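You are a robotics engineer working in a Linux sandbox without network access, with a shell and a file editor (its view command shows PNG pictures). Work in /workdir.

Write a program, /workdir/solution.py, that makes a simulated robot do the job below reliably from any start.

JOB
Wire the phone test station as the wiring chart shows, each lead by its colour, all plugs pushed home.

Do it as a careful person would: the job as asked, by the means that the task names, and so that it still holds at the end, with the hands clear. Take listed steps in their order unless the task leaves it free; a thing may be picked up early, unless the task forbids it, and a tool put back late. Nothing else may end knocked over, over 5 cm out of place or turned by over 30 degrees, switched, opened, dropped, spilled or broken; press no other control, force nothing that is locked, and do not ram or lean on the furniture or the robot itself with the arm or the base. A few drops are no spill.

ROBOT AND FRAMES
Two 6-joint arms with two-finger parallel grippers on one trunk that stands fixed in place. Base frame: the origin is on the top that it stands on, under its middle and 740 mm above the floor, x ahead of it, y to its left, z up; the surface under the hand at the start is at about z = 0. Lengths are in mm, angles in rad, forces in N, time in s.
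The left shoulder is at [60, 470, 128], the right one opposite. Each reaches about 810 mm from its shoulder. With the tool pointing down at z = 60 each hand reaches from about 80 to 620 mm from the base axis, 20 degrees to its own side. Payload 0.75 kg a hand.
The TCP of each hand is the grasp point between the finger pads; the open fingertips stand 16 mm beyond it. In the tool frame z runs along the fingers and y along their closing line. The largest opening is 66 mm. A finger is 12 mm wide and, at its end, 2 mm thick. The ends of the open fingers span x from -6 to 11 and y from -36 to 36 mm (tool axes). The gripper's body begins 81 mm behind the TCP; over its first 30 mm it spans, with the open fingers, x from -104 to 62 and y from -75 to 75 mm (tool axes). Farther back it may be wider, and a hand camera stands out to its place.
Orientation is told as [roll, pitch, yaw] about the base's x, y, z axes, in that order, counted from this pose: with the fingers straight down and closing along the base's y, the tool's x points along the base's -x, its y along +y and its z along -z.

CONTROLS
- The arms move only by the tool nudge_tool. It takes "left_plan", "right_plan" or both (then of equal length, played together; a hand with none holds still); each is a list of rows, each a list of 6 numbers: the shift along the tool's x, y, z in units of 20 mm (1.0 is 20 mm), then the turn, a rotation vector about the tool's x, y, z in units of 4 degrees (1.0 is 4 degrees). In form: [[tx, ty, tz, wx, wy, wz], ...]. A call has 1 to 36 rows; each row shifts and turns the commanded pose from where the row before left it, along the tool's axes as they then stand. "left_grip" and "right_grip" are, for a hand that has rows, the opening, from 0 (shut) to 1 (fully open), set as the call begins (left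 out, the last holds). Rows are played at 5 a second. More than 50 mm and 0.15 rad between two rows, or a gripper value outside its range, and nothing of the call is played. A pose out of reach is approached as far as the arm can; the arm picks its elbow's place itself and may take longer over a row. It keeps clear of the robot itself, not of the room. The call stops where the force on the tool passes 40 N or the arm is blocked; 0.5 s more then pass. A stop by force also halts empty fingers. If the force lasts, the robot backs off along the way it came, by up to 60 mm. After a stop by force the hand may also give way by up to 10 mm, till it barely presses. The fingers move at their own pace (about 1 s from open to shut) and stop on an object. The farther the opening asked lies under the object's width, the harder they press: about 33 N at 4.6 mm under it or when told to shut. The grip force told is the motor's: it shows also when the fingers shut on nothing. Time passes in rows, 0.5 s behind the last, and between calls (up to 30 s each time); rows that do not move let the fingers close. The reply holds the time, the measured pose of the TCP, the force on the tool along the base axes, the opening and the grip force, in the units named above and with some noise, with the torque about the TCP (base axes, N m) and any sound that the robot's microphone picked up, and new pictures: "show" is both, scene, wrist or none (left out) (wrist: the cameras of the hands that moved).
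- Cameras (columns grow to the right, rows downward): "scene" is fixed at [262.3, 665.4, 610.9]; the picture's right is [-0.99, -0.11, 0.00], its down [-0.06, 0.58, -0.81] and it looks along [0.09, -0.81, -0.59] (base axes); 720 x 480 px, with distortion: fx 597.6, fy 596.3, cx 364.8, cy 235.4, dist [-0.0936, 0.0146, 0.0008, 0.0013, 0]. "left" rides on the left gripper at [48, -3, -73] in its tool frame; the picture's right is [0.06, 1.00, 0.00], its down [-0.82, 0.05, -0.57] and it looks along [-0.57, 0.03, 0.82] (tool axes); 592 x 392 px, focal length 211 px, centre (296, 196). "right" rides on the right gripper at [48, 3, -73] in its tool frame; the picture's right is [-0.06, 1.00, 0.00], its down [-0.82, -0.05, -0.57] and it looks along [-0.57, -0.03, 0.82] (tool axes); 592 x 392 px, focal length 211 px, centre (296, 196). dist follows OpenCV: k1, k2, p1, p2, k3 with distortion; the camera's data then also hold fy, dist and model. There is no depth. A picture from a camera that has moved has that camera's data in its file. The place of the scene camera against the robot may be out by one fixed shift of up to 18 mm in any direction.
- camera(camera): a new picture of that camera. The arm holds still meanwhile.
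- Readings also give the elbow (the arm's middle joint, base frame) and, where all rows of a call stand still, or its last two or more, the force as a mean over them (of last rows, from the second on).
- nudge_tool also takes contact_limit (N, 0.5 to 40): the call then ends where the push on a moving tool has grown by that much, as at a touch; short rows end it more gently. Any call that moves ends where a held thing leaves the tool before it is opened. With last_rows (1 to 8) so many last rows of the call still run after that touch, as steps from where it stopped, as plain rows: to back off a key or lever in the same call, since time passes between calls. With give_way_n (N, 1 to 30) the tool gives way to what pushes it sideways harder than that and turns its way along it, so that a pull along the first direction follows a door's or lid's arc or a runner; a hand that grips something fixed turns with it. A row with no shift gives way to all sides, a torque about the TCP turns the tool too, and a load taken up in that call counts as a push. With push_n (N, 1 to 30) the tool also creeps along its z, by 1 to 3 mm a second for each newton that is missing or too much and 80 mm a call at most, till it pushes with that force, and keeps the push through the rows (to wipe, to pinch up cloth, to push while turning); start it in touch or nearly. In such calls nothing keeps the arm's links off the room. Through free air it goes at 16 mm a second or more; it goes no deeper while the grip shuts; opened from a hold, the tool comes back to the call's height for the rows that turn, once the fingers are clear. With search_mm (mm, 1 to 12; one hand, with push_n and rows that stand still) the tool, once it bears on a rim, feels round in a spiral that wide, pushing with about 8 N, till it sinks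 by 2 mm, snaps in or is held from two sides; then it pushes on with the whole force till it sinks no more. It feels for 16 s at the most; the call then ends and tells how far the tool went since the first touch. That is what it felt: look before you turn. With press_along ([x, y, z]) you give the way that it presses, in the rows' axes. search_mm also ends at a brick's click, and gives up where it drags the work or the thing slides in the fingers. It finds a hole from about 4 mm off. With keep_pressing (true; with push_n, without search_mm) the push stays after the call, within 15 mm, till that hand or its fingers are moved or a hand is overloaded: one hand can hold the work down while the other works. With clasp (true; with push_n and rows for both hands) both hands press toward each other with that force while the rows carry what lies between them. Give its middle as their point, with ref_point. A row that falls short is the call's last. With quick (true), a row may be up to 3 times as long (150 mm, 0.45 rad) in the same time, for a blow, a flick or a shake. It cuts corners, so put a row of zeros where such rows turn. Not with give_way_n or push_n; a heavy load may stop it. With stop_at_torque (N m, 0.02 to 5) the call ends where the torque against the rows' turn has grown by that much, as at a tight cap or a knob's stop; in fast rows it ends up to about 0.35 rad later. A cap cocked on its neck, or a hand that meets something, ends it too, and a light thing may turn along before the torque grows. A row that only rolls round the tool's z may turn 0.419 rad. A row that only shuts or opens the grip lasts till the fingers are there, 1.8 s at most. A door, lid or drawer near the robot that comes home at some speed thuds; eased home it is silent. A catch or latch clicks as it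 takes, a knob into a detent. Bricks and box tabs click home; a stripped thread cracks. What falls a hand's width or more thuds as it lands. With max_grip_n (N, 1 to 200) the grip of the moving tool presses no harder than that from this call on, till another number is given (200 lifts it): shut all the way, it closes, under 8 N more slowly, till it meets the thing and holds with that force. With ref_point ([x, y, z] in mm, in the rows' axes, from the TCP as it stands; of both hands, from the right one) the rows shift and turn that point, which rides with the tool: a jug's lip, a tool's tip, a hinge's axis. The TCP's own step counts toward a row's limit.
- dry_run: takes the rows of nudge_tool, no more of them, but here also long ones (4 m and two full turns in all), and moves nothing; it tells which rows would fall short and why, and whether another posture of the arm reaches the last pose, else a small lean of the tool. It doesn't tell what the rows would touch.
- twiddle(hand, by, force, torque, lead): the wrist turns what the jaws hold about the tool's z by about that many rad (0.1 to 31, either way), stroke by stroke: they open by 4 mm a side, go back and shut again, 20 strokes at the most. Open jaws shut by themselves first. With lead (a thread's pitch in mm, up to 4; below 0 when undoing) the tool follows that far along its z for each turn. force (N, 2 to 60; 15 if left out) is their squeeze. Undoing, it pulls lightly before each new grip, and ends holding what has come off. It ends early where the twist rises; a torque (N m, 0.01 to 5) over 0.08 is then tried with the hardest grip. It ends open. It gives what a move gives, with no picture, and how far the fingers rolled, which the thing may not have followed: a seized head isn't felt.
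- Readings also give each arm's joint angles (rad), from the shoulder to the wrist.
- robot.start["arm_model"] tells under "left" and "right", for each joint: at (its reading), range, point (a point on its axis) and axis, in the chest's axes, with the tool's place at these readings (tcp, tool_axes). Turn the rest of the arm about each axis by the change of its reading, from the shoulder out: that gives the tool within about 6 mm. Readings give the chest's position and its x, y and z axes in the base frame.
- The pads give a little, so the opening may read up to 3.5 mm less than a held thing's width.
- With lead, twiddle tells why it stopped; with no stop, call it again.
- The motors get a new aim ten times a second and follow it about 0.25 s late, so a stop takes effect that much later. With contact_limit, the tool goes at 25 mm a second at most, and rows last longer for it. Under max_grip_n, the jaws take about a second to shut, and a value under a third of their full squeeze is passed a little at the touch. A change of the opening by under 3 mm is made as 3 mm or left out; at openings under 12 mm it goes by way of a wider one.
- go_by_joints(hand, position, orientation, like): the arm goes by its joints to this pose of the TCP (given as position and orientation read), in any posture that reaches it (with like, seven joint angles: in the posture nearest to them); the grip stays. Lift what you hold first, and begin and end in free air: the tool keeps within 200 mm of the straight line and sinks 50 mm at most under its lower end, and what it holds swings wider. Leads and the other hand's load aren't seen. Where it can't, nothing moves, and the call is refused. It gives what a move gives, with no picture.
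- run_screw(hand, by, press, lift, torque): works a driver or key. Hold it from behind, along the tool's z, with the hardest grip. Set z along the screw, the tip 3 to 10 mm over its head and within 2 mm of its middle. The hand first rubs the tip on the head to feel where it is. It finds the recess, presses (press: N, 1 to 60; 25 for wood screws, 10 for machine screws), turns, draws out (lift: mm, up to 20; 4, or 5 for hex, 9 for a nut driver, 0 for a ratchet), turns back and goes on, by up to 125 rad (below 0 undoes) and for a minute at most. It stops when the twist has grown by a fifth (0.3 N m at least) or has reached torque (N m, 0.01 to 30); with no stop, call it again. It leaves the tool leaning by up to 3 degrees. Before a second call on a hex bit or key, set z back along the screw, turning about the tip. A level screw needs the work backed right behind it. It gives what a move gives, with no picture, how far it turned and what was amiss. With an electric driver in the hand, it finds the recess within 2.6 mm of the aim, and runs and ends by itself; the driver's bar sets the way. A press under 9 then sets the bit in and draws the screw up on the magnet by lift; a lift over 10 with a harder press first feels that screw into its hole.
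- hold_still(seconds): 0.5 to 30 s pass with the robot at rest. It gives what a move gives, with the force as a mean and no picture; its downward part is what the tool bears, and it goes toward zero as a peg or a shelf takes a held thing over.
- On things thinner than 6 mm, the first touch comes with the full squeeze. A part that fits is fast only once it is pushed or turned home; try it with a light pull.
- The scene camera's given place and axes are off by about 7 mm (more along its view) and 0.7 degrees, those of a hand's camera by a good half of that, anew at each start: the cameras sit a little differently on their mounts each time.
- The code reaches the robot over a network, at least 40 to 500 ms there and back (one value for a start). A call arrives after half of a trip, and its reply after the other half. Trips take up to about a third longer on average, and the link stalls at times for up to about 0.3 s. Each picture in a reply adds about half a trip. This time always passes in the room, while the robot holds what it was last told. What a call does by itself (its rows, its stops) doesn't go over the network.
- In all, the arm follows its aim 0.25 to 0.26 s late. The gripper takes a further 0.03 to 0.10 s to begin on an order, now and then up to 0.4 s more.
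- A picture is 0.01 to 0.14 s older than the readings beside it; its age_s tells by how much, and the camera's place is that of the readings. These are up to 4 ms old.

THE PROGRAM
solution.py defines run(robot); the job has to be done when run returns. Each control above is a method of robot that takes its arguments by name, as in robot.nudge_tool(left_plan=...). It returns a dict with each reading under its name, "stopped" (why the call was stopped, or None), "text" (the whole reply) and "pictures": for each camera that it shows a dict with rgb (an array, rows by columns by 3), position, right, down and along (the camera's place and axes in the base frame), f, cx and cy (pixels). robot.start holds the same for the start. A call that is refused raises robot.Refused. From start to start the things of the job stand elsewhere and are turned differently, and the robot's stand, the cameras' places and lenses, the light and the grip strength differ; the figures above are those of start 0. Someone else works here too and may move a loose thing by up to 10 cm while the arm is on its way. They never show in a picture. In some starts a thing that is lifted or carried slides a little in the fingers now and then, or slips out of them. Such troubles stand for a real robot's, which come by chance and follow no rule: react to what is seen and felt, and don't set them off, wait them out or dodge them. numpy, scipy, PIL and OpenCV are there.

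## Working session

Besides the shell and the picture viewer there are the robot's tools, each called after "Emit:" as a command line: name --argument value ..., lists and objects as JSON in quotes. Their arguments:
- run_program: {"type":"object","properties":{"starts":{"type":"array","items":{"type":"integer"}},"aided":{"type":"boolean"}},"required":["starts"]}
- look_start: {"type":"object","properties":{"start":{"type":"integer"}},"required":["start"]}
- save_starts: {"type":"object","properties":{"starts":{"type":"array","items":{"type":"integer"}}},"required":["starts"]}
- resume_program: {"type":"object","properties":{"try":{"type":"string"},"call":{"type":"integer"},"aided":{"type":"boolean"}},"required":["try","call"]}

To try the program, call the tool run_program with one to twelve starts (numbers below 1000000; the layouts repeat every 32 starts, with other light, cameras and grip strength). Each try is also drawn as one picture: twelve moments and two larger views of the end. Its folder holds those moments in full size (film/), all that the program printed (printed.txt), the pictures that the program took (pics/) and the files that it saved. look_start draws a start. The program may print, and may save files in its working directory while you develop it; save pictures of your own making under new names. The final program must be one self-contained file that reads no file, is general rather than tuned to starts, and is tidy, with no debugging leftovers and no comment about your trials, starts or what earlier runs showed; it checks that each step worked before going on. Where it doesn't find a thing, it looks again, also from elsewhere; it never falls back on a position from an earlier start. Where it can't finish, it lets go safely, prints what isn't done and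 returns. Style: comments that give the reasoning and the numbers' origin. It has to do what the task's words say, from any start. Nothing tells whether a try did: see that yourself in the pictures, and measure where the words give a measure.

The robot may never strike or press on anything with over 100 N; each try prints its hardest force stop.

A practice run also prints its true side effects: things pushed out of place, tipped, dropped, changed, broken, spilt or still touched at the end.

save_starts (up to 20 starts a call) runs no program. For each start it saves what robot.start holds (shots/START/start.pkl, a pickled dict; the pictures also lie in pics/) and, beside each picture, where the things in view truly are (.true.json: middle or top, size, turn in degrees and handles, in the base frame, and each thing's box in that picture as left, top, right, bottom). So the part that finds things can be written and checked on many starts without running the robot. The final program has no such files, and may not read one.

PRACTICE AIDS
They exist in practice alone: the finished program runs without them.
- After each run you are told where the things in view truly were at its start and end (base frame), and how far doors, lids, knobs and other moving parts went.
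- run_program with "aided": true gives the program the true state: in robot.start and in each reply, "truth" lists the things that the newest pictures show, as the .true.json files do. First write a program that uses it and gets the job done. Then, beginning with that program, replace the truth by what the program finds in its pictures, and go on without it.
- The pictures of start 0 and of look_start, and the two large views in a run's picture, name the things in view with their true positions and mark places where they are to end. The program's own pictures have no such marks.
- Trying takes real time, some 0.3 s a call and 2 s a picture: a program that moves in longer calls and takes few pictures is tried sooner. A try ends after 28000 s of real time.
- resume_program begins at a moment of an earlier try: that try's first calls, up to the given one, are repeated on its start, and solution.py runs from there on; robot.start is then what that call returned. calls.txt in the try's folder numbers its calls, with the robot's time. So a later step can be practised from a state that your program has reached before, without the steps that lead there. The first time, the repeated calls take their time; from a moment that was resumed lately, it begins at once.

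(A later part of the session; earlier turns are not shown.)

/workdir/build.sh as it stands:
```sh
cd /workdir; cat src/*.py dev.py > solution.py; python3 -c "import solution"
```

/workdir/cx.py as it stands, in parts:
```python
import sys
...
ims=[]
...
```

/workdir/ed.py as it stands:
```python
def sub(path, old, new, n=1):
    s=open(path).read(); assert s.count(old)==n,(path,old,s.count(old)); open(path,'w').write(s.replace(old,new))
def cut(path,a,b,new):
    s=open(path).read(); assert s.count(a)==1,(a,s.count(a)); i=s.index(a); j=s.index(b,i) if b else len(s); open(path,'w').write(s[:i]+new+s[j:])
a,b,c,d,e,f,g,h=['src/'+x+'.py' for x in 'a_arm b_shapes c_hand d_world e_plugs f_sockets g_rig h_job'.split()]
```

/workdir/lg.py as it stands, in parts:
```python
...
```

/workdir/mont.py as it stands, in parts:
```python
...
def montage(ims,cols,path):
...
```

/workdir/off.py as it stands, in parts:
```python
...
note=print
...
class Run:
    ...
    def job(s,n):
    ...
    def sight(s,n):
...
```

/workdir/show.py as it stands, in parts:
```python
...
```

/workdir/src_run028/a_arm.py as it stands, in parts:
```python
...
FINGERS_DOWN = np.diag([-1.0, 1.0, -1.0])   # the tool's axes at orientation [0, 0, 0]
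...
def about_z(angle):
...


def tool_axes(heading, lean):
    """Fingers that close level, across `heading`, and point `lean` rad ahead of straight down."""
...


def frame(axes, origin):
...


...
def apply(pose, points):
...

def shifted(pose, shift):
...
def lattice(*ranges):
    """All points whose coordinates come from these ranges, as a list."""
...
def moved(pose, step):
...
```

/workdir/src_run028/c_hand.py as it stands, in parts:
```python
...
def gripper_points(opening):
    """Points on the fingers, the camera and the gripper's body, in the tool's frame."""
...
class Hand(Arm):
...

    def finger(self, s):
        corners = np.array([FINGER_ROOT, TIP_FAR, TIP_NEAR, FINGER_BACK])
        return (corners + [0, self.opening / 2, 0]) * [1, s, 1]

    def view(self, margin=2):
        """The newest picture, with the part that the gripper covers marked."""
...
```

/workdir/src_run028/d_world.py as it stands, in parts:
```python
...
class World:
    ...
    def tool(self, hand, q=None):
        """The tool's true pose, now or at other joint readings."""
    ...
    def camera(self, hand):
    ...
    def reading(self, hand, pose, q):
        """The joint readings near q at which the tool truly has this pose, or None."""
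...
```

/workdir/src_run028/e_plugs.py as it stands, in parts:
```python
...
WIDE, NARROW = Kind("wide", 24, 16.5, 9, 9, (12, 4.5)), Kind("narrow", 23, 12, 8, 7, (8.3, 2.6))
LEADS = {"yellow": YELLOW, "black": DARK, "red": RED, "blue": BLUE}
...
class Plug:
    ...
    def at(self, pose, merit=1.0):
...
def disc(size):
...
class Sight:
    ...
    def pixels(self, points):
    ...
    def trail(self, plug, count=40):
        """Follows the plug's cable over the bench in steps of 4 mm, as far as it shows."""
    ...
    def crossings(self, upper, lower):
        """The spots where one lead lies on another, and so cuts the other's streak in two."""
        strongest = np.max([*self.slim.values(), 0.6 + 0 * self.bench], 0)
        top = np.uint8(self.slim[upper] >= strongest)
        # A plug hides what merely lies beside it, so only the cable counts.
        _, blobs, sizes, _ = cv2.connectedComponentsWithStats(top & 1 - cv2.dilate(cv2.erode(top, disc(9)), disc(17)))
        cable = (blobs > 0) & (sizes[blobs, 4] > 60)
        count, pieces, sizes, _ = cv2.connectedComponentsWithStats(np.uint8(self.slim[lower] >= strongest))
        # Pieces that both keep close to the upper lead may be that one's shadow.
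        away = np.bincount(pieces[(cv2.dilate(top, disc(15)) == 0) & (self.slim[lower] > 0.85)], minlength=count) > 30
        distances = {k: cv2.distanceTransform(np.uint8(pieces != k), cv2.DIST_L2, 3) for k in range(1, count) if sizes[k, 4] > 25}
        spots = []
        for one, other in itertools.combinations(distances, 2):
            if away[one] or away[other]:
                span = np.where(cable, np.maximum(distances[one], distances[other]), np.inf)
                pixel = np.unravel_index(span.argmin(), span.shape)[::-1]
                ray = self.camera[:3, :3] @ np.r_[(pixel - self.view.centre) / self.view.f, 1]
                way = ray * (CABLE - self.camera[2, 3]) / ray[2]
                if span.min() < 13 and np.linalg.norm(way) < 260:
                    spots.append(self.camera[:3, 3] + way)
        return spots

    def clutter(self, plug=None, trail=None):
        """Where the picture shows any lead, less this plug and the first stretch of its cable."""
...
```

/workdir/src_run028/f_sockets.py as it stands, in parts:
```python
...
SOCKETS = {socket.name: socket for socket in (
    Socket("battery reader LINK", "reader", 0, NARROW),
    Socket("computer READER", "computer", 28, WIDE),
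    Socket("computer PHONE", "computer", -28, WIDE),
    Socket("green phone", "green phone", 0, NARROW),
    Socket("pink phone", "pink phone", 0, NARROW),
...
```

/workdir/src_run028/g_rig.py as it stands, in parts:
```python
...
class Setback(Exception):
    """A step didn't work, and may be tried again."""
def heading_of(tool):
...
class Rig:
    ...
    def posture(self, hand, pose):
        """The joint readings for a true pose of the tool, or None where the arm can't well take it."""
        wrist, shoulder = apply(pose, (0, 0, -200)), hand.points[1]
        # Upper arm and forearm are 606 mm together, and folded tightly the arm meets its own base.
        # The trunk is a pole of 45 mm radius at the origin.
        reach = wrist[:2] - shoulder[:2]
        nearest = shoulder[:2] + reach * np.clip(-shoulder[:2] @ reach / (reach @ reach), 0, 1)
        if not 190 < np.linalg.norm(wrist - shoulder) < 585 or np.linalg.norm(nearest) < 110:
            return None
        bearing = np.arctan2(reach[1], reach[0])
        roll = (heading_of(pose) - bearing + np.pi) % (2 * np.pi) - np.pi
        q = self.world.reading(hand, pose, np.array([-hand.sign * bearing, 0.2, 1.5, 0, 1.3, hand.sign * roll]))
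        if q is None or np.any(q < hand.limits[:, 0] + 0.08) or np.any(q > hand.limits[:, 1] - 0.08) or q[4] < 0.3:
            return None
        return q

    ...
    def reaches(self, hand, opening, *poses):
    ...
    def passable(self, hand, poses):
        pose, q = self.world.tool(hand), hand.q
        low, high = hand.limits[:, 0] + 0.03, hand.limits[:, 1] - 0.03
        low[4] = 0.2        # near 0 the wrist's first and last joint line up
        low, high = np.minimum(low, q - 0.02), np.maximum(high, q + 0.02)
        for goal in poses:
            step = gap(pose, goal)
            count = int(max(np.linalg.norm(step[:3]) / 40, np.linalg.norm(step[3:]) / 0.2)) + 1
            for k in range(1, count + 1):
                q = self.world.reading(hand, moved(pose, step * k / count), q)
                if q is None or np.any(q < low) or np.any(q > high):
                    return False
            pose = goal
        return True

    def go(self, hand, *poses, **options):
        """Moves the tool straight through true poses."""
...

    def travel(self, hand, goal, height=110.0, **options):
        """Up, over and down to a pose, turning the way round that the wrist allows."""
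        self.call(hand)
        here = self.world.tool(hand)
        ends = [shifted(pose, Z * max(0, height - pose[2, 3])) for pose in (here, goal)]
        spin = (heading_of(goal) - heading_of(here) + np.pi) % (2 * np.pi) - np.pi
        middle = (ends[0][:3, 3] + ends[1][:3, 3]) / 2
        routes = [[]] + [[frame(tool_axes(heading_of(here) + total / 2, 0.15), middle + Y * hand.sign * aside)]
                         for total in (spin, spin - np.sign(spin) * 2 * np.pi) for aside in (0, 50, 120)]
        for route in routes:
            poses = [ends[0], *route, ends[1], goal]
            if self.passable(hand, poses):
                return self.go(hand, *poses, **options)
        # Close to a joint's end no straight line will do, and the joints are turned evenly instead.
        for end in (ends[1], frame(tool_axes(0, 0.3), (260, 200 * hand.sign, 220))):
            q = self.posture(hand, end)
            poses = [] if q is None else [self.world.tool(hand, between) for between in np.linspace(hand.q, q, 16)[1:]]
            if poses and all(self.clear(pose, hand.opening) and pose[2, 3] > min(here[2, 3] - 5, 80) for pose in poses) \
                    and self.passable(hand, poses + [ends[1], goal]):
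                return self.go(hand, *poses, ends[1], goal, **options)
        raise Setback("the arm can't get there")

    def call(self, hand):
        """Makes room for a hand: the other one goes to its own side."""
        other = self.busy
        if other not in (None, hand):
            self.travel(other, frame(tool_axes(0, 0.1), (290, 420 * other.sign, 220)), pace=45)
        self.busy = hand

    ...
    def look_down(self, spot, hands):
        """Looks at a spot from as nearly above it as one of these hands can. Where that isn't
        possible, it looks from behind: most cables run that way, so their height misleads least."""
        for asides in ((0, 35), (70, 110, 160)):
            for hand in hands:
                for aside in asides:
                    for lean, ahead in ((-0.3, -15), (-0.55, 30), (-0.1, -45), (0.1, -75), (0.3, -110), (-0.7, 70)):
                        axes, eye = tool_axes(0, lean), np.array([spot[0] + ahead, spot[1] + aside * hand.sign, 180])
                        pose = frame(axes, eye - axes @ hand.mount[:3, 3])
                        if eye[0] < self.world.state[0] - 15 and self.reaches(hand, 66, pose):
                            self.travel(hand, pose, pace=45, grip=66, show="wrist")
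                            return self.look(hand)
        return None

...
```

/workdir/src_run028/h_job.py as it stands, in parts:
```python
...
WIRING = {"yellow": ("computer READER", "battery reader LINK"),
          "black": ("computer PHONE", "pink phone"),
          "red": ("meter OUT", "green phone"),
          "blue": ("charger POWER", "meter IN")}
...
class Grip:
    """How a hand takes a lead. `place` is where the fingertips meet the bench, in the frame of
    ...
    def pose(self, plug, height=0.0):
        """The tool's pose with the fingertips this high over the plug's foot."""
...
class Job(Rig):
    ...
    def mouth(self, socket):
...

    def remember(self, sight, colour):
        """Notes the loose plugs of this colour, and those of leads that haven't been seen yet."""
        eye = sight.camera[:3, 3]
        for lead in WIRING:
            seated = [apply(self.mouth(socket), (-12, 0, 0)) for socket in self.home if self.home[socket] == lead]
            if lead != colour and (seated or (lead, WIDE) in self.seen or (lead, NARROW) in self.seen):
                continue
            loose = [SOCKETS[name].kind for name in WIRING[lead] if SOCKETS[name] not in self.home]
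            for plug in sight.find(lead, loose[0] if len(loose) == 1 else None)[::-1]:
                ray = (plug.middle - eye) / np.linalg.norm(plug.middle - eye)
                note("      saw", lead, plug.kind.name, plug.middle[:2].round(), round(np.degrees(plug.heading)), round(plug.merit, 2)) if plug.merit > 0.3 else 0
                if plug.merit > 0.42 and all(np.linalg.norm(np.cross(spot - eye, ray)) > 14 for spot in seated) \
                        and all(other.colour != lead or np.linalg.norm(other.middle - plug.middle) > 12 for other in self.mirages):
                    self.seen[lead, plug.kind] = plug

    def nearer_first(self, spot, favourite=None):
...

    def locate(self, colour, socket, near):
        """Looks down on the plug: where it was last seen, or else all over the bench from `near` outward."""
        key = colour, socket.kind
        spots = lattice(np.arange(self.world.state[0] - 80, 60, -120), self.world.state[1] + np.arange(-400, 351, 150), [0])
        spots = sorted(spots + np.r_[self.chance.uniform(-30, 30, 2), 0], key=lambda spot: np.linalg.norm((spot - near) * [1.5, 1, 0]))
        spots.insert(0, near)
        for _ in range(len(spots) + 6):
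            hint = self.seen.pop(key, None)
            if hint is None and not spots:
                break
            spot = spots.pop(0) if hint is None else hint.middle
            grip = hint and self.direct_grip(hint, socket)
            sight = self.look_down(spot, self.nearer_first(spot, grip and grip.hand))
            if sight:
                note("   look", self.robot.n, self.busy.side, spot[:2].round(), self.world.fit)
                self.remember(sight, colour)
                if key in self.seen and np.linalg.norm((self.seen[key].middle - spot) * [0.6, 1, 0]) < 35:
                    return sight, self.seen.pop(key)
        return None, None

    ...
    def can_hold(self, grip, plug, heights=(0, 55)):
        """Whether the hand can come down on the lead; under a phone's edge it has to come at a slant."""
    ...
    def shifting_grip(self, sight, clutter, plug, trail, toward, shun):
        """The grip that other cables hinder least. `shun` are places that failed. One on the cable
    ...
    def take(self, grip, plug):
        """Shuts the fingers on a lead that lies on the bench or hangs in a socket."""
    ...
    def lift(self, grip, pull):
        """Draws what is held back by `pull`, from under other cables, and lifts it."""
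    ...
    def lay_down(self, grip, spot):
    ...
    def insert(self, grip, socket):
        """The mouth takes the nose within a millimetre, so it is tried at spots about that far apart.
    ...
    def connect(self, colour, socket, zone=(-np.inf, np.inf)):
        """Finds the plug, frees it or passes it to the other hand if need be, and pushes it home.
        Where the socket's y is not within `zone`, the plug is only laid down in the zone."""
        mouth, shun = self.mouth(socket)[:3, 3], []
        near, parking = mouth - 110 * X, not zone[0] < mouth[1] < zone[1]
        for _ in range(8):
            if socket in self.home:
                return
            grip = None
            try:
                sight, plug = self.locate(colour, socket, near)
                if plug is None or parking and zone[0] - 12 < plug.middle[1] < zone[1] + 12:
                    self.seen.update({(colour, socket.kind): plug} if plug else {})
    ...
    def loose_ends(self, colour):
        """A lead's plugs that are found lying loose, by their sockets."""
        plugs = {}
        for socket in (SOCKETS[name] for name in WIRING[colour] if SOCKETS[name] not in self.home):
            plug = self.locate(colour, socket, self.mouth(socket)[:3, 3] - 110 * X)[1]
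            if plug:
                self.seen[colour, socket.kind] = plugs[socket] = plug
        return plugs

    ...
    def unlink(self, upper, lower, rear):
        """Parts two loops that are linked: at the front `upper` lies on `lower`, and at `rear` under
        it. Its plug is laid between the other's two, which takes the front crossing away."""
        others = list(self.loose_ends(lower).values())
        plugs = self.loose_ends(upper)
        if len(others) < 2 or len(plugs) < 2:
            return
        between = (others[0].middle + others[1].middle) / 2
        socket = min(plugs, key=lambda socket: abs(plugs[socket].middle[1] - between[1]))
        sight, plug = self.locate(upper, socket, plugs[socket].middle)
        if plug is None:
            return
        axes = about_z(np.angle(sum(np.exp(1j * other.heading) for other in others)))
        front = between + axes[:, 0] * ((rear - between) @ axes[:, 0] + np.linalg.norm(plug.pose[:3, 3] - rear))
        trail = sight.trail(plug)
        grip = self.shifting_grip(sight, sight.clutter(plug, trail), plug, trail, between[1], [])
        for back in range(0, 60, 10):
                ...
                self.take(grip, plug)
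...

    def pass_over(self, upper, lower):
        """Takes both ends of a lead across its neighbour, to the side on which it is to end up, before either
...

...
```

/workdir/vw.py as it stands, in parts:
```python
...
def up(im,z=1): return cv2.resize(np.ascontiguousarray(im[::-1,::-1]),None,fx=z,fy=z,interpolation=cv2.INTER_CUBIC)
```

```bash
cd /workdir; python3 - <<'EOF'
from off import *
import re
for s,n in ((23,61),(54,24),(24,186),(24,212),(27,253)):
    R=Run(28,s); J=R.job(n); name,k,o=R.L[n]
    side='left' if 'left_plan' in k else 'right'; H=[h for h in J.hands if h.side==side][0]
    P=apply(H.pose,gripper_points(H.opening)); d=np.linalg.norm(P[:,:2]-H.points[1][:2],axis=1); i=d.argmin()
    print(s,n,d[i].round(),P[i],gripper_points(H.opening)[i],'wrist',np.linalg.norm(apply(H.pose,(0,0,-200))-H.points[1]).round(), H.q[2])
print(H.points)
EOF
sed -n '/^pass blue/,/^SETBACK 61/p' runs/028_start23/notes.txt | cut -c1-100 | head -30; sed -n '/^sweep/,/^SETBACK 24/p' runs/028_start54/notes.txt | cut -c1-100 | head -30;  python3 show.py 028 23 9,10,53,54,55,56
```

```text
23 61 31.0 [  51.64 -439.97  206.79] [ 62. -75. -81.] wrist 219.0 2.6004182067126567
54 24 20.0 [ 68.79 452.53 204.89] [ 62.  75. -81.] wrist 222.0 2.5894479097074625
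24 186 29.0 [ 81.44 450.58 200.53] [ 62.  75. -81.] wrist 225.0 2.5783977682267882
24 212 54.0 [ 101.05 -434.68  185.23] [ 72. -25. -62.] wrist 233.0 2.5498343212291794
27 253 82.0 [ 111.47 -406.64   98.5 ] [ 72. -25. -62.] wrist 200.0 2.665803099224134
[[  59.9 -470.    80. ]
 [  59.9 -470.   128. ]
 [ 186.9 -287.5  338.1]
 [ 295.5 -131.5  400.3]
 [ 349.8  -53.5  431.3]
 [ 348.2  -55.5  326.6]]
pass blue red -269
   look 56 right [ 180. -313.] (92, 99)
   look 57 right [ 183. -311.] (91, 100)
   look 58 right [ 183. -461.] (15, 15)
   look 59 right [ 183. -161.] (139, 158)
   look 60 right [  63. -311.] (49, 49)
SETBACK 61 right hand out of reach, approached as far as the arm can
sweep 15 yellow/blue [[70.0, 141.0], [69.0, 144.0]] yellow/black [[78.0, 78.0]]
   look 17 left [184. 334.] (108, 111)
      saw black wide [185. 333.] 34 0.9
   look 18 left [224. 275.] (94, 120)
      saw black narrow [225. 275.] 34 0.84
      saw black wide [185. 333.] 34 0.91
pass yellow black 368
   look 19 left [239. 182.] (87, 115)
      saw yellow wide [241. 183.] 17 0.89
   look 20 left [180. 340.] (101, 106)
   look 21 left [219. 279.] (104, 130)
      saw yellow narrow [235. 178.] 10 0.31
   look 22 left [219. 429.] (34, 41)
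   look 23 left [ 99. 279.] (41, 46)
SETBACK 24 left hand out of reach, approached as far as the arm can
```

View /workdir/view/a.png

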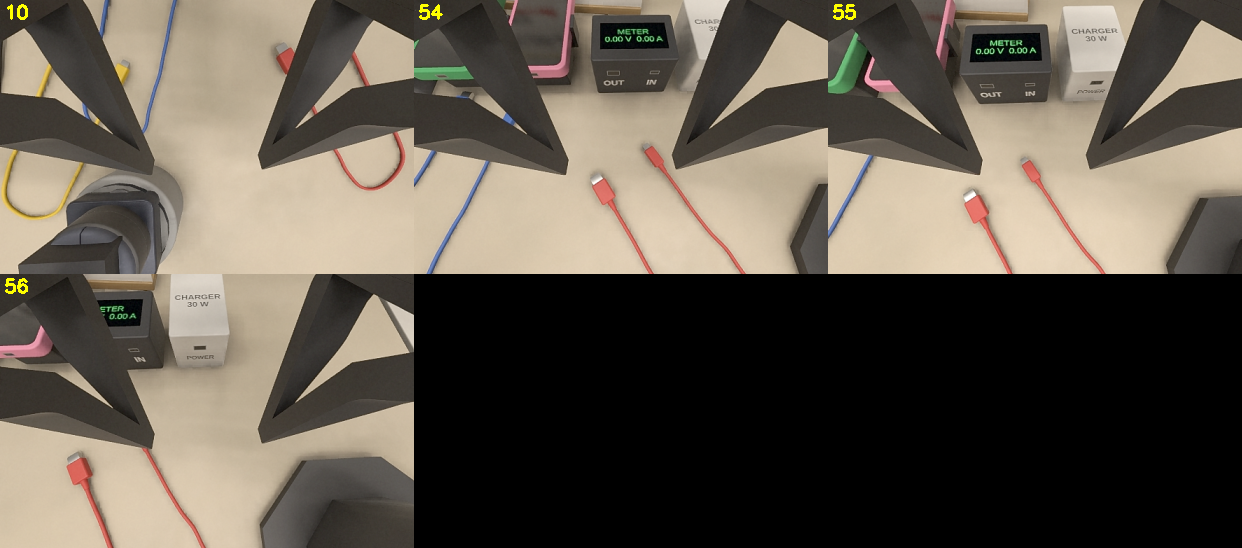

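```bash
cd /workdir; grep -E "^sweep|shift grip" runs/028_start24/notes.txt | head -6 | cut -c1-260; python3 cx.py 28 24; cp view/a.png view/b.png; python3 show.py 028 24 9,10,11,12,13,14
```

```text
sweep 15 black/yellow [[202.0, -25.0]] yellow/blue [[246.0, -17.0], [245.0, -16.0], [245.0, -14.0], [242.0, -12.0]] blue/yellow [[203.0, -28.0], [204.0, -25.0], [200.0, -25.0], [200.0, -17.0]]
   shift grip left 0.3 [-10.   0.] 1.0 41
sweep 31 black/yellow [[202.0, -24.0]] yellow/blue [[247.0, -16.0], [246.0, -14.0], [245.0, -14.0], [243.0, -12.0]] blue/yellow [[203.0, -27.0], [204.0, -25.0], [201.0, -25.0], [201.0, -16.0]]
   shift grip left 0.3 [-10.   0.] 1.0 41
sweep 49 yellow/blue [[247.0, -15.0], [246.0, -14.0], [245.0, -14.0], [243.0, -11.0]] blue/yellow [[202.0, -27.0], [207.0, -28.0], [204.0, -25.0], [201.0, -23.0], [204.0, -11.0]] black/yellow [[205.0, -25.0]]
   shift grip right 0.3 [-10.   0.] 1.0 20
24 | 7 bla/yel (202,-25) | 7 yel/blu (246,-17) | 7 blu/yel (203,-28) | 9 yel/blu (245,-16) | 9 blu/yel (204,-25) | 10 yel/blu (245,-14) | 10 blu/yel (200,-25) | 14 yel/blu (242,-12) | 14 blu/yel (200,-17) | 0.16
```

View /workdir/view/a.png

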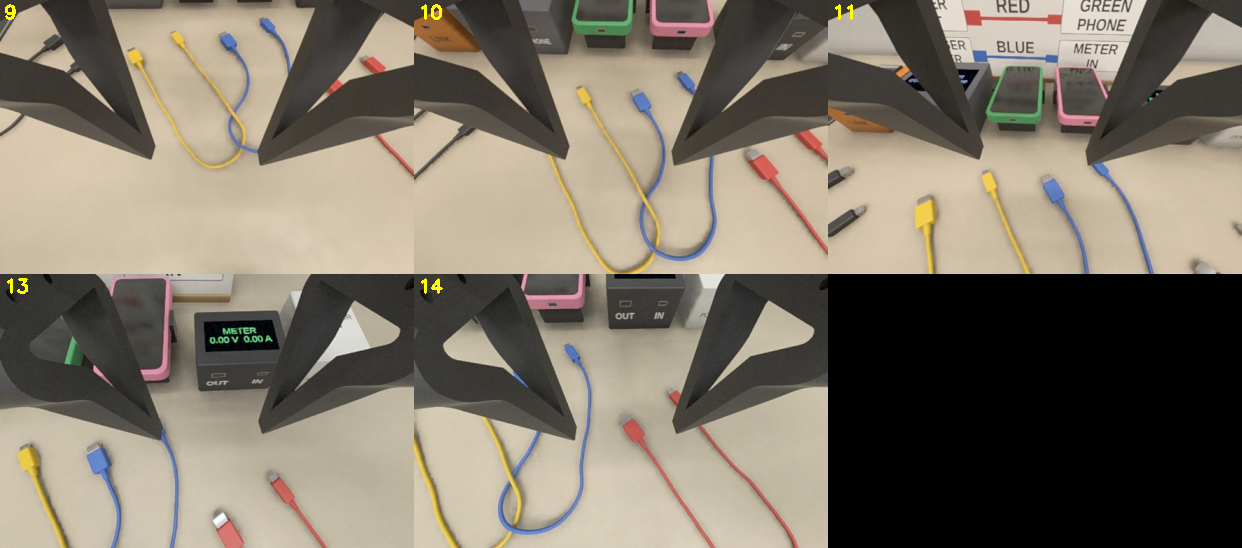

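View /workdir/view/b.png

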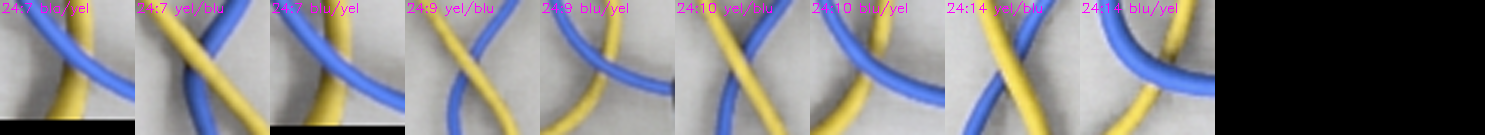

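```bash
cd /workdir; cat > cx2.py <<'EOF'
import sys
from off import *
ims=[]
for run,starts in ((26,(12,17,22,23)),(27,(10,12,17,21,22)),(28,(54,24,29,44,31,62,27))):
  for s in starts:
    R=Run(run,s)
    for n in range(6,17):
        if n not in R.S or not R.L[n][2].get('pictures'): continue
        J,H,S=R.sight(n)
        for u,l in (('black','yellow'),('yellow','black')):
            for p in S.crossings(u,l):
                if p[0]>J.world.state[0]: continue
                px=np.int32(S.pixels(p)); w=np.s_[max(px[1]-14,0):px[1]+15,max(px[0]-14,0):px[0]+15]
                v=np.sort(np.where(S.bench[w]>0,S.view.rgb[w].max(-1),9).ravel())[20]
                t=f"{s}:{n} {u[:1]}/{l[:1]} {v:.2f}"
                im=np.pad(np.uint8(np.clip(S.view.rgb,0,1.3)**.8*200),((30,30),(30,30),(0,0)))[px[1]+8:px[1]+53,px[0]+8:px[0]+53]
                im=up(im,3); cv2.putText(im,t,(1,12),0,.45,(255,0,255),1); ims.append(im)
montage(ims,10,'view/a.png')
EOF
python3 cx2.py
```

```text
(no output)
```

View /workdir/view/a.png

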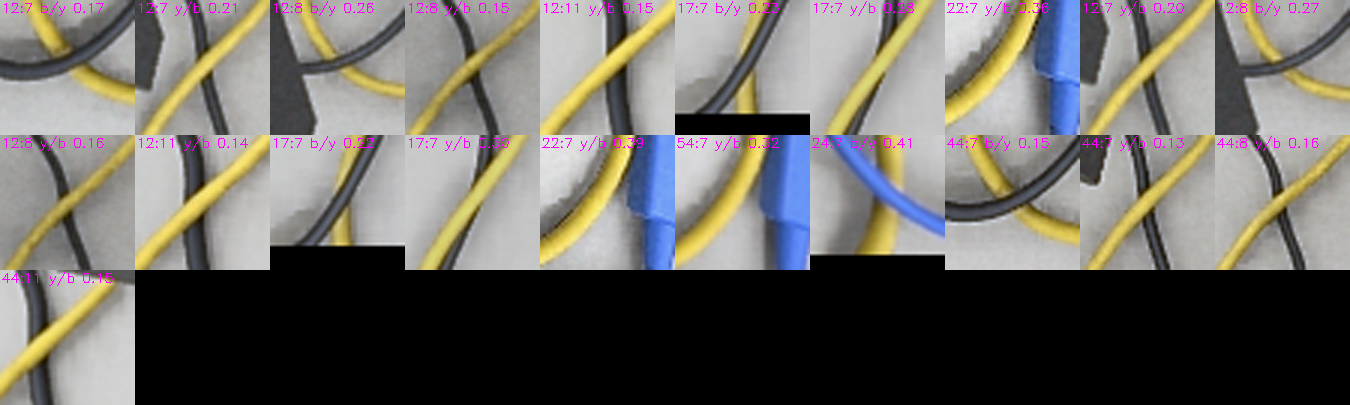

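```bash
cd /workdir; cat > e1.py <<'EOF'
from ed import *
cut(e,'''        strongest = np.max([*self.slim.values(), 0.6''','''        distances = {k''','''        strongest = np.max([*self.slim.values(), 0.6 + 0 * self.bench], 0)
        streaks = {colour: np.uint8(slim >= strongest) for colour, slim in self.slim.items()}
        # Dark pieces that keep close to the coloured leads may be their shadows.
        shade = cv2.dilate(np.max([streaks[colour] for colour in LEADS if colour != "black"], 0), disc(15))

        def parted(colour, streak):
            count, pieces, sizes, _ = cv2.connectedComponentsWithStats(streak)
            clear = (self.slim[colour] > 0.85) & (shade * (colour == "black") == 0) & (pieces > 0)
            return pieces, sizes[:, 4], np.bincount(pieces[clear], minlength=count) > 30

        # A plug hides what merely lies beside it, so only the cable counts.
        blobs, sizes, sure = parted(upper, streaks[upper] & 1 - cv2.dilate(cv2.erode(streaks[upper], disc(9)), disc(17)))
        cable = (sure & (sizes > 60))[blobs]
        pieces, sizes, sure = parted(lower, streaks[lower])
''')
sub(e,"for k in range(1, count) if sizes[k, 4] > 25}","for k in range(1, len(sizes)) if sizes[k] > 25}")
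sub(e,"if away[one] or away[other]:","if sure[one] or sure[other]:")

# the gripper keeps off its own shoulder
sub(g,'''        if not 190 < np.linalg.norm(wrist - shoulder) < 585 or np.linalg.norm(nearest) < 110:
''','''        if not 190 < np.linalg.norm(wrist - shoulder) < 585 or np.linalg.norm(nearest) < 110 or hand.room(pose) < 105:
''')
sub(c,'''    def finger(self, s):''','''    def room(self, pose):
        """How far the gripper is from its own shoulder. The robot stops it at 80 to 87 mm."""
        return np.linalg.norm(apply(pose, gripper_points(66)) - self.points[1], axis=1).min()

    def finger(self, s):''')
sub(g,'''        low, high = np.minimum(low, q - 0.02), np.maximum(high, q + 0.02)
''','''        low, high, room = np.minimum(low, q - 0.02), np.maximum(high, q + 0.02), min(95, hand.room(pose) - 2)
''')
sub(g,'''                q = self.world.reading(hand, moved(pose, step * k / count), q)
                if q is None or np.any(q < low) or np.any(q > high):
''','''                between = moved(pose, step * k / count)
                q = self.world.reading(hand, between, q)
                if q is None or np.any(q < low) or np.any(q > high) or hand.room(between) < room:
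''')
cut(g,'''    def travel(self, hand, goal''','''    def call(self, hand):''','''    def route(self, hand, goal, height=110.0):
        """Poses that lead up, over and down to a goal, turning the way round that the wrist allows; or None."""
        here = self.world.tool(hand)
        ends = [shifted(pose, Z * max(0, height - pose[2, 3])) for pose in (here, goal)]
        spin = (heading_of(goal) - heading_of(here) + np.pi) % (2 * np.pi) - np.pi
        middle = (ends[0][:3, 3] + ends[1][:3, 3]) / 2
        detours = [[]] + [[frame(tool_axes(heading_of(here) + total / 2, 0.15), middle + shift)]
                          for total in (spin, spin - np.sign(spin) * 2 * np.pi)
                          for shift in (0 * X, 50 * hand.sign * Y, 120 * hand.sign * Y, 80 * X)]
        for detour in detours:
            poses = [ends[0], *detour, ends[1], goal]
            if self.passable(hand, poses):
                return poses
        # Close to a joint's end no straight line will do, and the joints are turned evenly instead.
        for end in (ends[1], frame(tool_axes(0, 0.3), (260, 200 * hand.sign, 220))):
            q = self.posture(hand, end)
            poses = [] if q is None else [self.world.tool(hand, between) for between in np.linspace(hand.q, q, 16)[1:]]
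            if poses and all(self.clear(pose, hand.opening) and pose[2, 3] > min(here[2, 3] - 5, 80) for pose in poses) \\
                    and self.passable(hand, poses + [ends[1], goal]):
                return poses + [ends[1], goal]
        return None

    def travel(self, hand, goal, height=110.0, **options):
        self.call(hand)
        poses = self.route(hand, goal, height)
        if poses is None:
            raise Setback("the arm can't get there")
        self.go(hand, *poses, **options)

''')
sub(g,"and self.reaches(hand, 66, pose):\n","and self.reaches(hand, 66, pose) and self.route(hand, pose):\n")

cut(h,'''        trail = sight.trail(plug)
        grip = self.shifting_grip(sight, sight.clutter(plug, trail), plug, trail, between[1], [])''','''    def pass_over''','''        ways = lattice(np.arange(0, 101, 10), (0, -0.4, 0.4, -0.8, 0.8))
        for back, yaw in sorted(ways, key=lambda way: way[0] + 60 * abs(way[1])):
            spot = plug.at(frame(about_z(yaw) @ axes, (*(front - back * axes[:, 0])[:2], plug.kind.height / 2)))
            for hand, lean in itertools.product(self.nearer_first(spot.middle), (0.3, 0.5, 0.1)):
                grip = Grip(hand, lean, plug.kind)
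                if spot.pose[0, 3] < self.world.state[0] - 35 and self.can_hold(grip, spot) and self.can_hold(grip, plug):
                    note(self.robot.n, upper, socket.name, plug.middle[:2].round(), "UNLINK crossed 0", spot.middle[:2].round())
                    self.take(grip, plug)
                    self.lift(grip, 6)
                    return self.lay_down(grip, spot)

''')
sub(h,'''        sight, plug = self.locate(upper, socket, plugs[socket].middle)
''','''        plug = self.locate(upper, socket, plugs[socket].middle)[1]
''')
cut(h,'''    def remember(self, sight, colour):''','''            loose = [SOCKETS''','''    def remember(self, sight, colour):
        """Notes the loose plugs of this colour, and those of leads that haven't been seen whole yet."""
        eye = sight.camera[:3, 3]
        for lead in WIRING:
            seated = [apply(self.mouth(socket), (-12, 0, 0)) for socket in self.home if self.home[socket] == lead]
            if lead != colour and (seated or (lead, WIDE) in self.seen and (lead, NARROW) in self.seen):
                continue
''')
sub(h,'''        plugs = {}
        for socket in (SOCKETS[name] for name in WIRING[colour] if SOCKETS[name] not in self.home):
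            plug = self.locate(colour, socket, self.mouth(socket)[:3, 3] - 110 * X)[1]
''','''        plugs = {}
        for socket in (SOCKETS[name] for name in WIRING[colour] if SOCKETS[name] not in self.home):
            plug = self.locate(colour, socket)[1]
''')
cut(h,'''    def locate(self, colour, socket, near):''','''        for _ in range(len(spots) + 6):''','''    def locate(self, colour, socket, near=None):
        """Looks down on the plug: where it was last seen, or else all over the bench from `near` outward.
        With no such hint it begins at the lead's other plug, or before the socket."""
        key = colour, socket.kind
        if near is None:
            others = [plug.middle for plug in self.seen.values() if plug.colour == colour]
            near = others[0] if others else self.mouth(socket)[:3, 3] - 110 * X
        spots = lattice(np.arange(self.world.state[0] - 60, 70, -120), self.world.state[1] + np.arange(-400, 351, 125), [0])
        spots = sorted(spots + np.r_[self.chance.uniform(-25, 25, 2), 0], key=lambda spot: np.linalg.norm((spot - near) * [1.5, 1, 0]))
        spots.insert(0, near)
''')
sub(h,'''        near, parking = mouth - 110 * X, not zone[0] < mouth[1] < zone[1]''','''        near, parking = None, not zone[0] < mouth[1] < zone[1]''')
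EOF
python3 e1.py; sh build.sh; python3 cx2.py; python3 - <<'EOF'
from off import *
import collections
for s in (57,26,28,29,62,31,43,44,27):
    R=Run(28,s); J=R.job(5); m=[]
    for n in range(1,len(R.L)):
        o=R.L[n][2]
        for H in J.hands:
            if H.side+'_position' in o:
                P=frame(Rotation.from_euler("xyz",o[H.side+"_orientation"]).as_matrix()@FINGERS_DOWN,o[H.side+'_position']); m.append((round(H.room(P)),n,H.side[0]))
    print(s,sorted(m)[:4])
EOF
for s in 26 28 31; do python3 cx.py 28 $s | cut -c1-400; done; python3 cx2.py
```

```text
57 [(138, 58, 'r'), (152, 59, 'r'), (171, 60, 'r'), (183, 240, 'r')]
26 [(123, 293, 'r'), (124, 36, 'r'), (131, 284, 'r'), (131, 285, 'r')]
28 [(123, 34, 'r'), (132, 31, 'r'), (137, 32, 'r'), (138, 33, 'r')]
29 [(153, 195, 'l'), (171, 61, 'r'), (171, 196, 'l'), (176, 62, 'r')]
62 [(73, 79, 'r'), (98, 76, 'r'), (111, 71, 'l'), (118, 78, 'r')]
31 [(167, 36, 'l'), (172, 33, 'l'), (173, 264, 'l'), (177, 34, 'l')]
43 [(112, 303, 'r'), (116, 294, 'r'), (117, 65, 'r'), (117, 295, 'r')]
44 [(175, 62, 'r'), (178, 385, 'r'), (178, 386, 'r'), (178, 388, 'r')]
27 [(81, 256, 'r'), (82, 254, 'r'), (82, 255, 'r'), (83, 253, 'r')]
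26 | 0.05
28 | 0.05
31 | 11 red/blu (127,-96) | 0.07Traceback (most recent call last):
  File "/workdir/cx.py", line 15, in <module>
    montage(ims,11,'view/a.png')
    ~~~~~~~^^^^^^^^^^^^^^^^^^^^^
  File "/workdir/mont.py", line 4, in montage
    h=max(i.shape[0] for i in ims);w=max(i.shape[1] for i in ims)
ValueError: max() iterable argument is empty
Traceback (most recent call last):
  File "/workdir/cx.py", line 15, in <module>
    montage(ims,11,'view/a.png')
    ~~~~~~~^^^^^^^^^^^^^^^^^^^^^
  File "/workdir/mont.py", line 4, in montage
    h=max(i.shape[0] for i in ims);w=max(i.shape[1] for i in ims)
ValueError: max() iterable argument is empty
```

View /workdir/view/a.png

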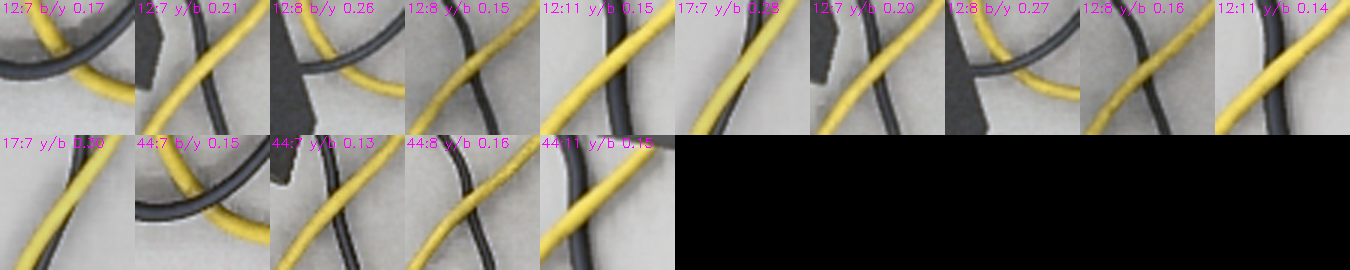

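```bash
cd /workdir; cat > e1.py <<'EOF'
from ed import *
sub(e,'''        # Dark pieces that keep close to the coloured leads may be their shadows.
        shade = cv2.dilate(np.max([streaks[colour] for colour in LEADS if colour != "black"], 0), disc(15))
''','''        # What keeps close to the coloured leads may be their shadow, unless it is darker than shadows get.
        shade = cv2.dilate(np.max([streaks[colour] for colour in LEADS if colour != "black"], 0), disc(15))
        shade[self.view.rgb.max(-1) < 0.3] = 0
''')
EOF
python3 e1.py; sh build.sh; python3 cx2.py; cp view/a.png view/b.png; grep -A14 "^31 blue" runs/028_start54/notes.txt | cut -c1-130;  grep -A8 "^237 blue" runs/028_start27/notes.txt | cut -c1-130; python3 lg.py 28 54 41 45;  python3 lg.py 28 27 241 244; python3 - <<'EOF'
from show import *
ims=[]
for s,idx in ((54,(31,32,35,41,42,43)),(27,(237,238,241,246))):
    L=log(28,s)
    for i in idx:
        if L[i][2].get('pictures'): ims.append(lab(cv2.resize(np.uint8((up(pic(L,i)['rgb'])/255.)**.7*255),None,fx=.7,fy=.7,interpolation=cv2.INTER_AREA),f'{s}:{i}'))
montage(ims,3,'view/a.png')
print(cv2.imread('view/b.png').shape)
EOF
```

```text
31 blue meter IN [85. 65.] -17 merit 0.79 crossed 114 None PARK [ -inf -233.]
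   shift grip right -0.6 [-10.   0.] 93.5 41
   spot [ 137. -266.] 0
   pull 6
   hover 34 0.84 [ 1.8  0.2 -0.1 -0.2  0.  -0.1] (0, 0)
   close 37 0.9 [-0.2 -0.4 -0.6 -0.2  0.  -0.1]
   down [ 1.5 -0.1  3.3] [ 0.2 -5.9  3.3]
   shut 40 11.6 [1.3 2.5 3.1] [ 0.  -2.6  3. ]
   free 41 188 0.0
   swing [ 129. -200.  240.]
SETBACK 44 stopped in row 4 (right hand): the force on the tool passed its limit at 63 N (the readings are from after the stop); t
   look 48 right [ 156. -259.] (51, 51)
      saw blue narrow [ 148. -258.] -25 0.81
   look 50 left [106. 131.] (52, 52)
   look 52 right [ 184. -211.] (85, 91)
237 blue meter IN [ 246. -334.] 20 merit 0.46 crossed 123 ('right', 0.25) 
   pull 6
   hover 238 0.56 [-0.6  0.2 -0.  -0.6  0.  -0.6] (98, 105)
   close 241 0.69 [-0.7 -0.1 -0.1 -0.1  0.4 -0. ]
SETBACK 243 stopped in row 4 (right hand): the force on the tool passed its limit at 48 N (the readings are from after the stop); 
   look 246 right [ 246. -334.] (25, 28)
      saw blue narrow [ 249. -333.] 20 0.74
      saw blue wide [ 266. -355.] -14 0.79
246 blue meter IN [ 249. -333.] 20 merit 0.74 crossed 74 ('right', 0.25) 
41 r 6 g None tip [78.1 67.4 56.5] hd -17 lean 0.6 F [-0.5, 2.7, -1.6] w 11.9 33.1 P  
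42 r 14 g None tip [ 123.1 -204.   222.1] hd -4 lean 0.49 F [-0.3, 2.7, 1.3] w 11.8 33.4   
43 r 16 g None tip [ 142.7 -260.7   25.6] hd -1 lean 0.58 F [-5.6, -4.2, 15.0] w 11.6 32.3   
44 r 4 g None tip [ 142.1 -259.1   23.3] hd -1 lean 0.57 F [-0.1, 4.7, -1.2] w 11.9 33.5   stopped in row 4 (right hand): the force on the tool passed its limit at 63 N (the readings are from after the
45 r 4 g None tip [ 141.3 -255.    23.1] hd -3 lean 0.57 F [-1.9, -4.2, -0.6] w 11.6 33.1   stopped in row 4 (right hand): the force on the tool passed its limit at 50 N (the readings are from after the
241 r 3 g 24 tip [ 241.1 -335.3   17.4] hd 19 lean 0.25 F [-0.4, -0.7, 0.8] w 24.1 0.1 P  
242 r 2 g None tip [ 241.2 -332.9   12.3] hd 19 lean 0.25 F [0.3, 0.6, 0.8] w 24.1 0.2   
243 r 4 g None tip [ 242.7 -331.8    6.3] hd 20 lean 0.26 F [0.1, -0.8, 6.1] w 24.1 0.0   stopped in row 4 (right hand): the force on the tool passed its limit at 48 N (the readings are from after the
244 r 3 g 36 tip [ 242.2 -331.4    6.6] hd 20 lean 0.26 F [1.4, 0.8, 1.1] w 36.0 0.1   
(270, 1350, 3)
```

View /workdir/view/a.png

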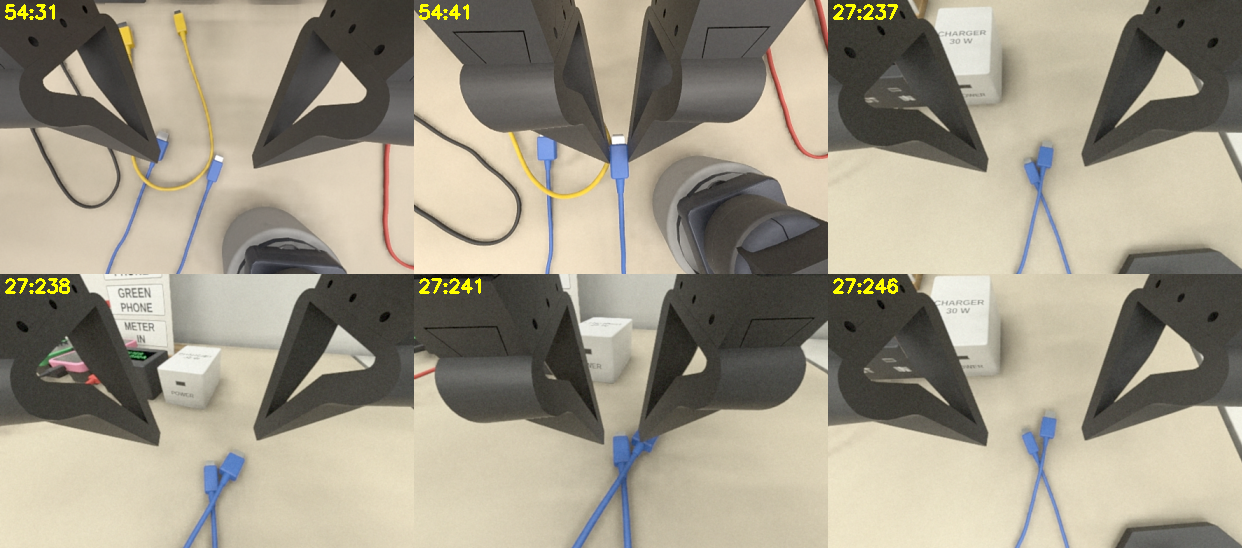

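View /workdir/view/b.png

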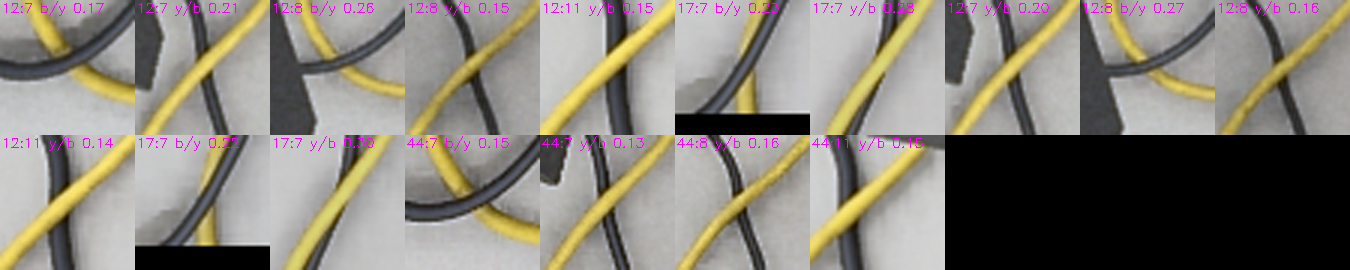

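```bash
cd /workdir; sed -n '/^pass blue/,/^54 red/p' runs/028_start27/notes.txt | grep -E "^[0-9]|spot|swing"| cut -c1-130; python3 tr.py 28 27 20 54 | cut -c1-150 | head -20; sed -n '/^291 black/,/^348 black/p' runs/028_start44/notes.txt | grep -vE "look|saw|down" | cut -c1-110 | head -32; python3 show.py 028 44 218,222,230,291,292,295,299,300,305,306,309,318 c
```

```text
20 blue meter IN [251. -95.] 36 merit 0.81 crossed 0 None PARK [ -inf -293.]
   spot [ 229. -319.] 0
   swing [246. -96. 240.] [ 240. -185.  240.] [ 233. -274.  240.]
38 blue charger POWER [199. -88.] 52 merit 0.81 crossed 0 None PARK [ -inf -293.]
   spot [ 262. -342.] 46
   swing [196. -93. 240.] [ 223. -192.  240.] [ 249. -292.  240.]
54 red meter OUT [ 223. -206.] -5 merit 0.91 crossed 0 ('right', 0.5) 
Kw
Kn
Yw
Yn
Bw 31:(206,-52,10;0) 32:(202,-89,5;0) 49:(267,-340,19;0)
Bn 32:(232,-318,20;0) 33:(229,-320,5;0) 48:(237,-342,9;0) 50:(248,-337,4;0)
Rw
Rn
291 black computer PHONE [257. -85.] 41 merit 0.83 crossed 0 ('right', 0.7) 
   pull 6
   hover 292 0.81 [ -0.2  -0.7   3.1 -39.  -32.    0.9] (107, 134)
   close 295 0.81 [-7.1  7.4  0.4  1.8  1.1  7.1]
   shut 298 17.6 [ 4.1 -3.3 -0.3] [-0.6 -3.4  6.7]
   free 299 287 0.0
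305 black computer PHONE [327. -59.] 6 merit 0.67 crossed 0 ('left', 0.5) 
   pull 6
   hover 306 0.86 [ -2.7   1.5   3.7 -49.8  -3.3   0.6] (171, 186)
   close 309 0.78 [ 0.8 -0.  -0.1  1.  -0.4  0.2]
   shut 312 16.6 [-0.5 -0.2  0.8] [-0.7  0.3  3.6]
SETBACK 313 stopped in row 6 (left hand): the held thing left the tool; the commanded pose is now the measured
318 black computer PHONE [331. -52.] 17 merit 0.61 crossed 0 ('right', 0.7) 
   pull 6
   hover 319 0.82 [ -0.5  -0.8   2.9 -33.4   0.7   2.1] (102, 120)
   close 322 0.67 [ 0.5 -0.8 -0.6  3.4  0.3 -1.4]
   shut 327 17.8 [-0.6 -0.1 -2. ] [0.1 0.2 3. ]
   free 328 287 0.0
334 black computer PHONE [294.   0.] 30 merit 0.89 crossed 0 ('left', 0.5) 
   pull 6
   hover 335 0.88 [ -0.5  -0.    3.6 -40.7 -21.8   0.4] (152, 178)
   close 338 0.67 [ 4.2 -0.7 -0.7  3.5  1.8  1.2]
   shut 342 17.5 [ 1.4 -0.   0.5] [-0.  -0.9  5. ]
   free 343 284 0.0
348 black computer PHONE [350.  24.] 29 merit 0.83 crossed 0 ('left', 0.5) 
```

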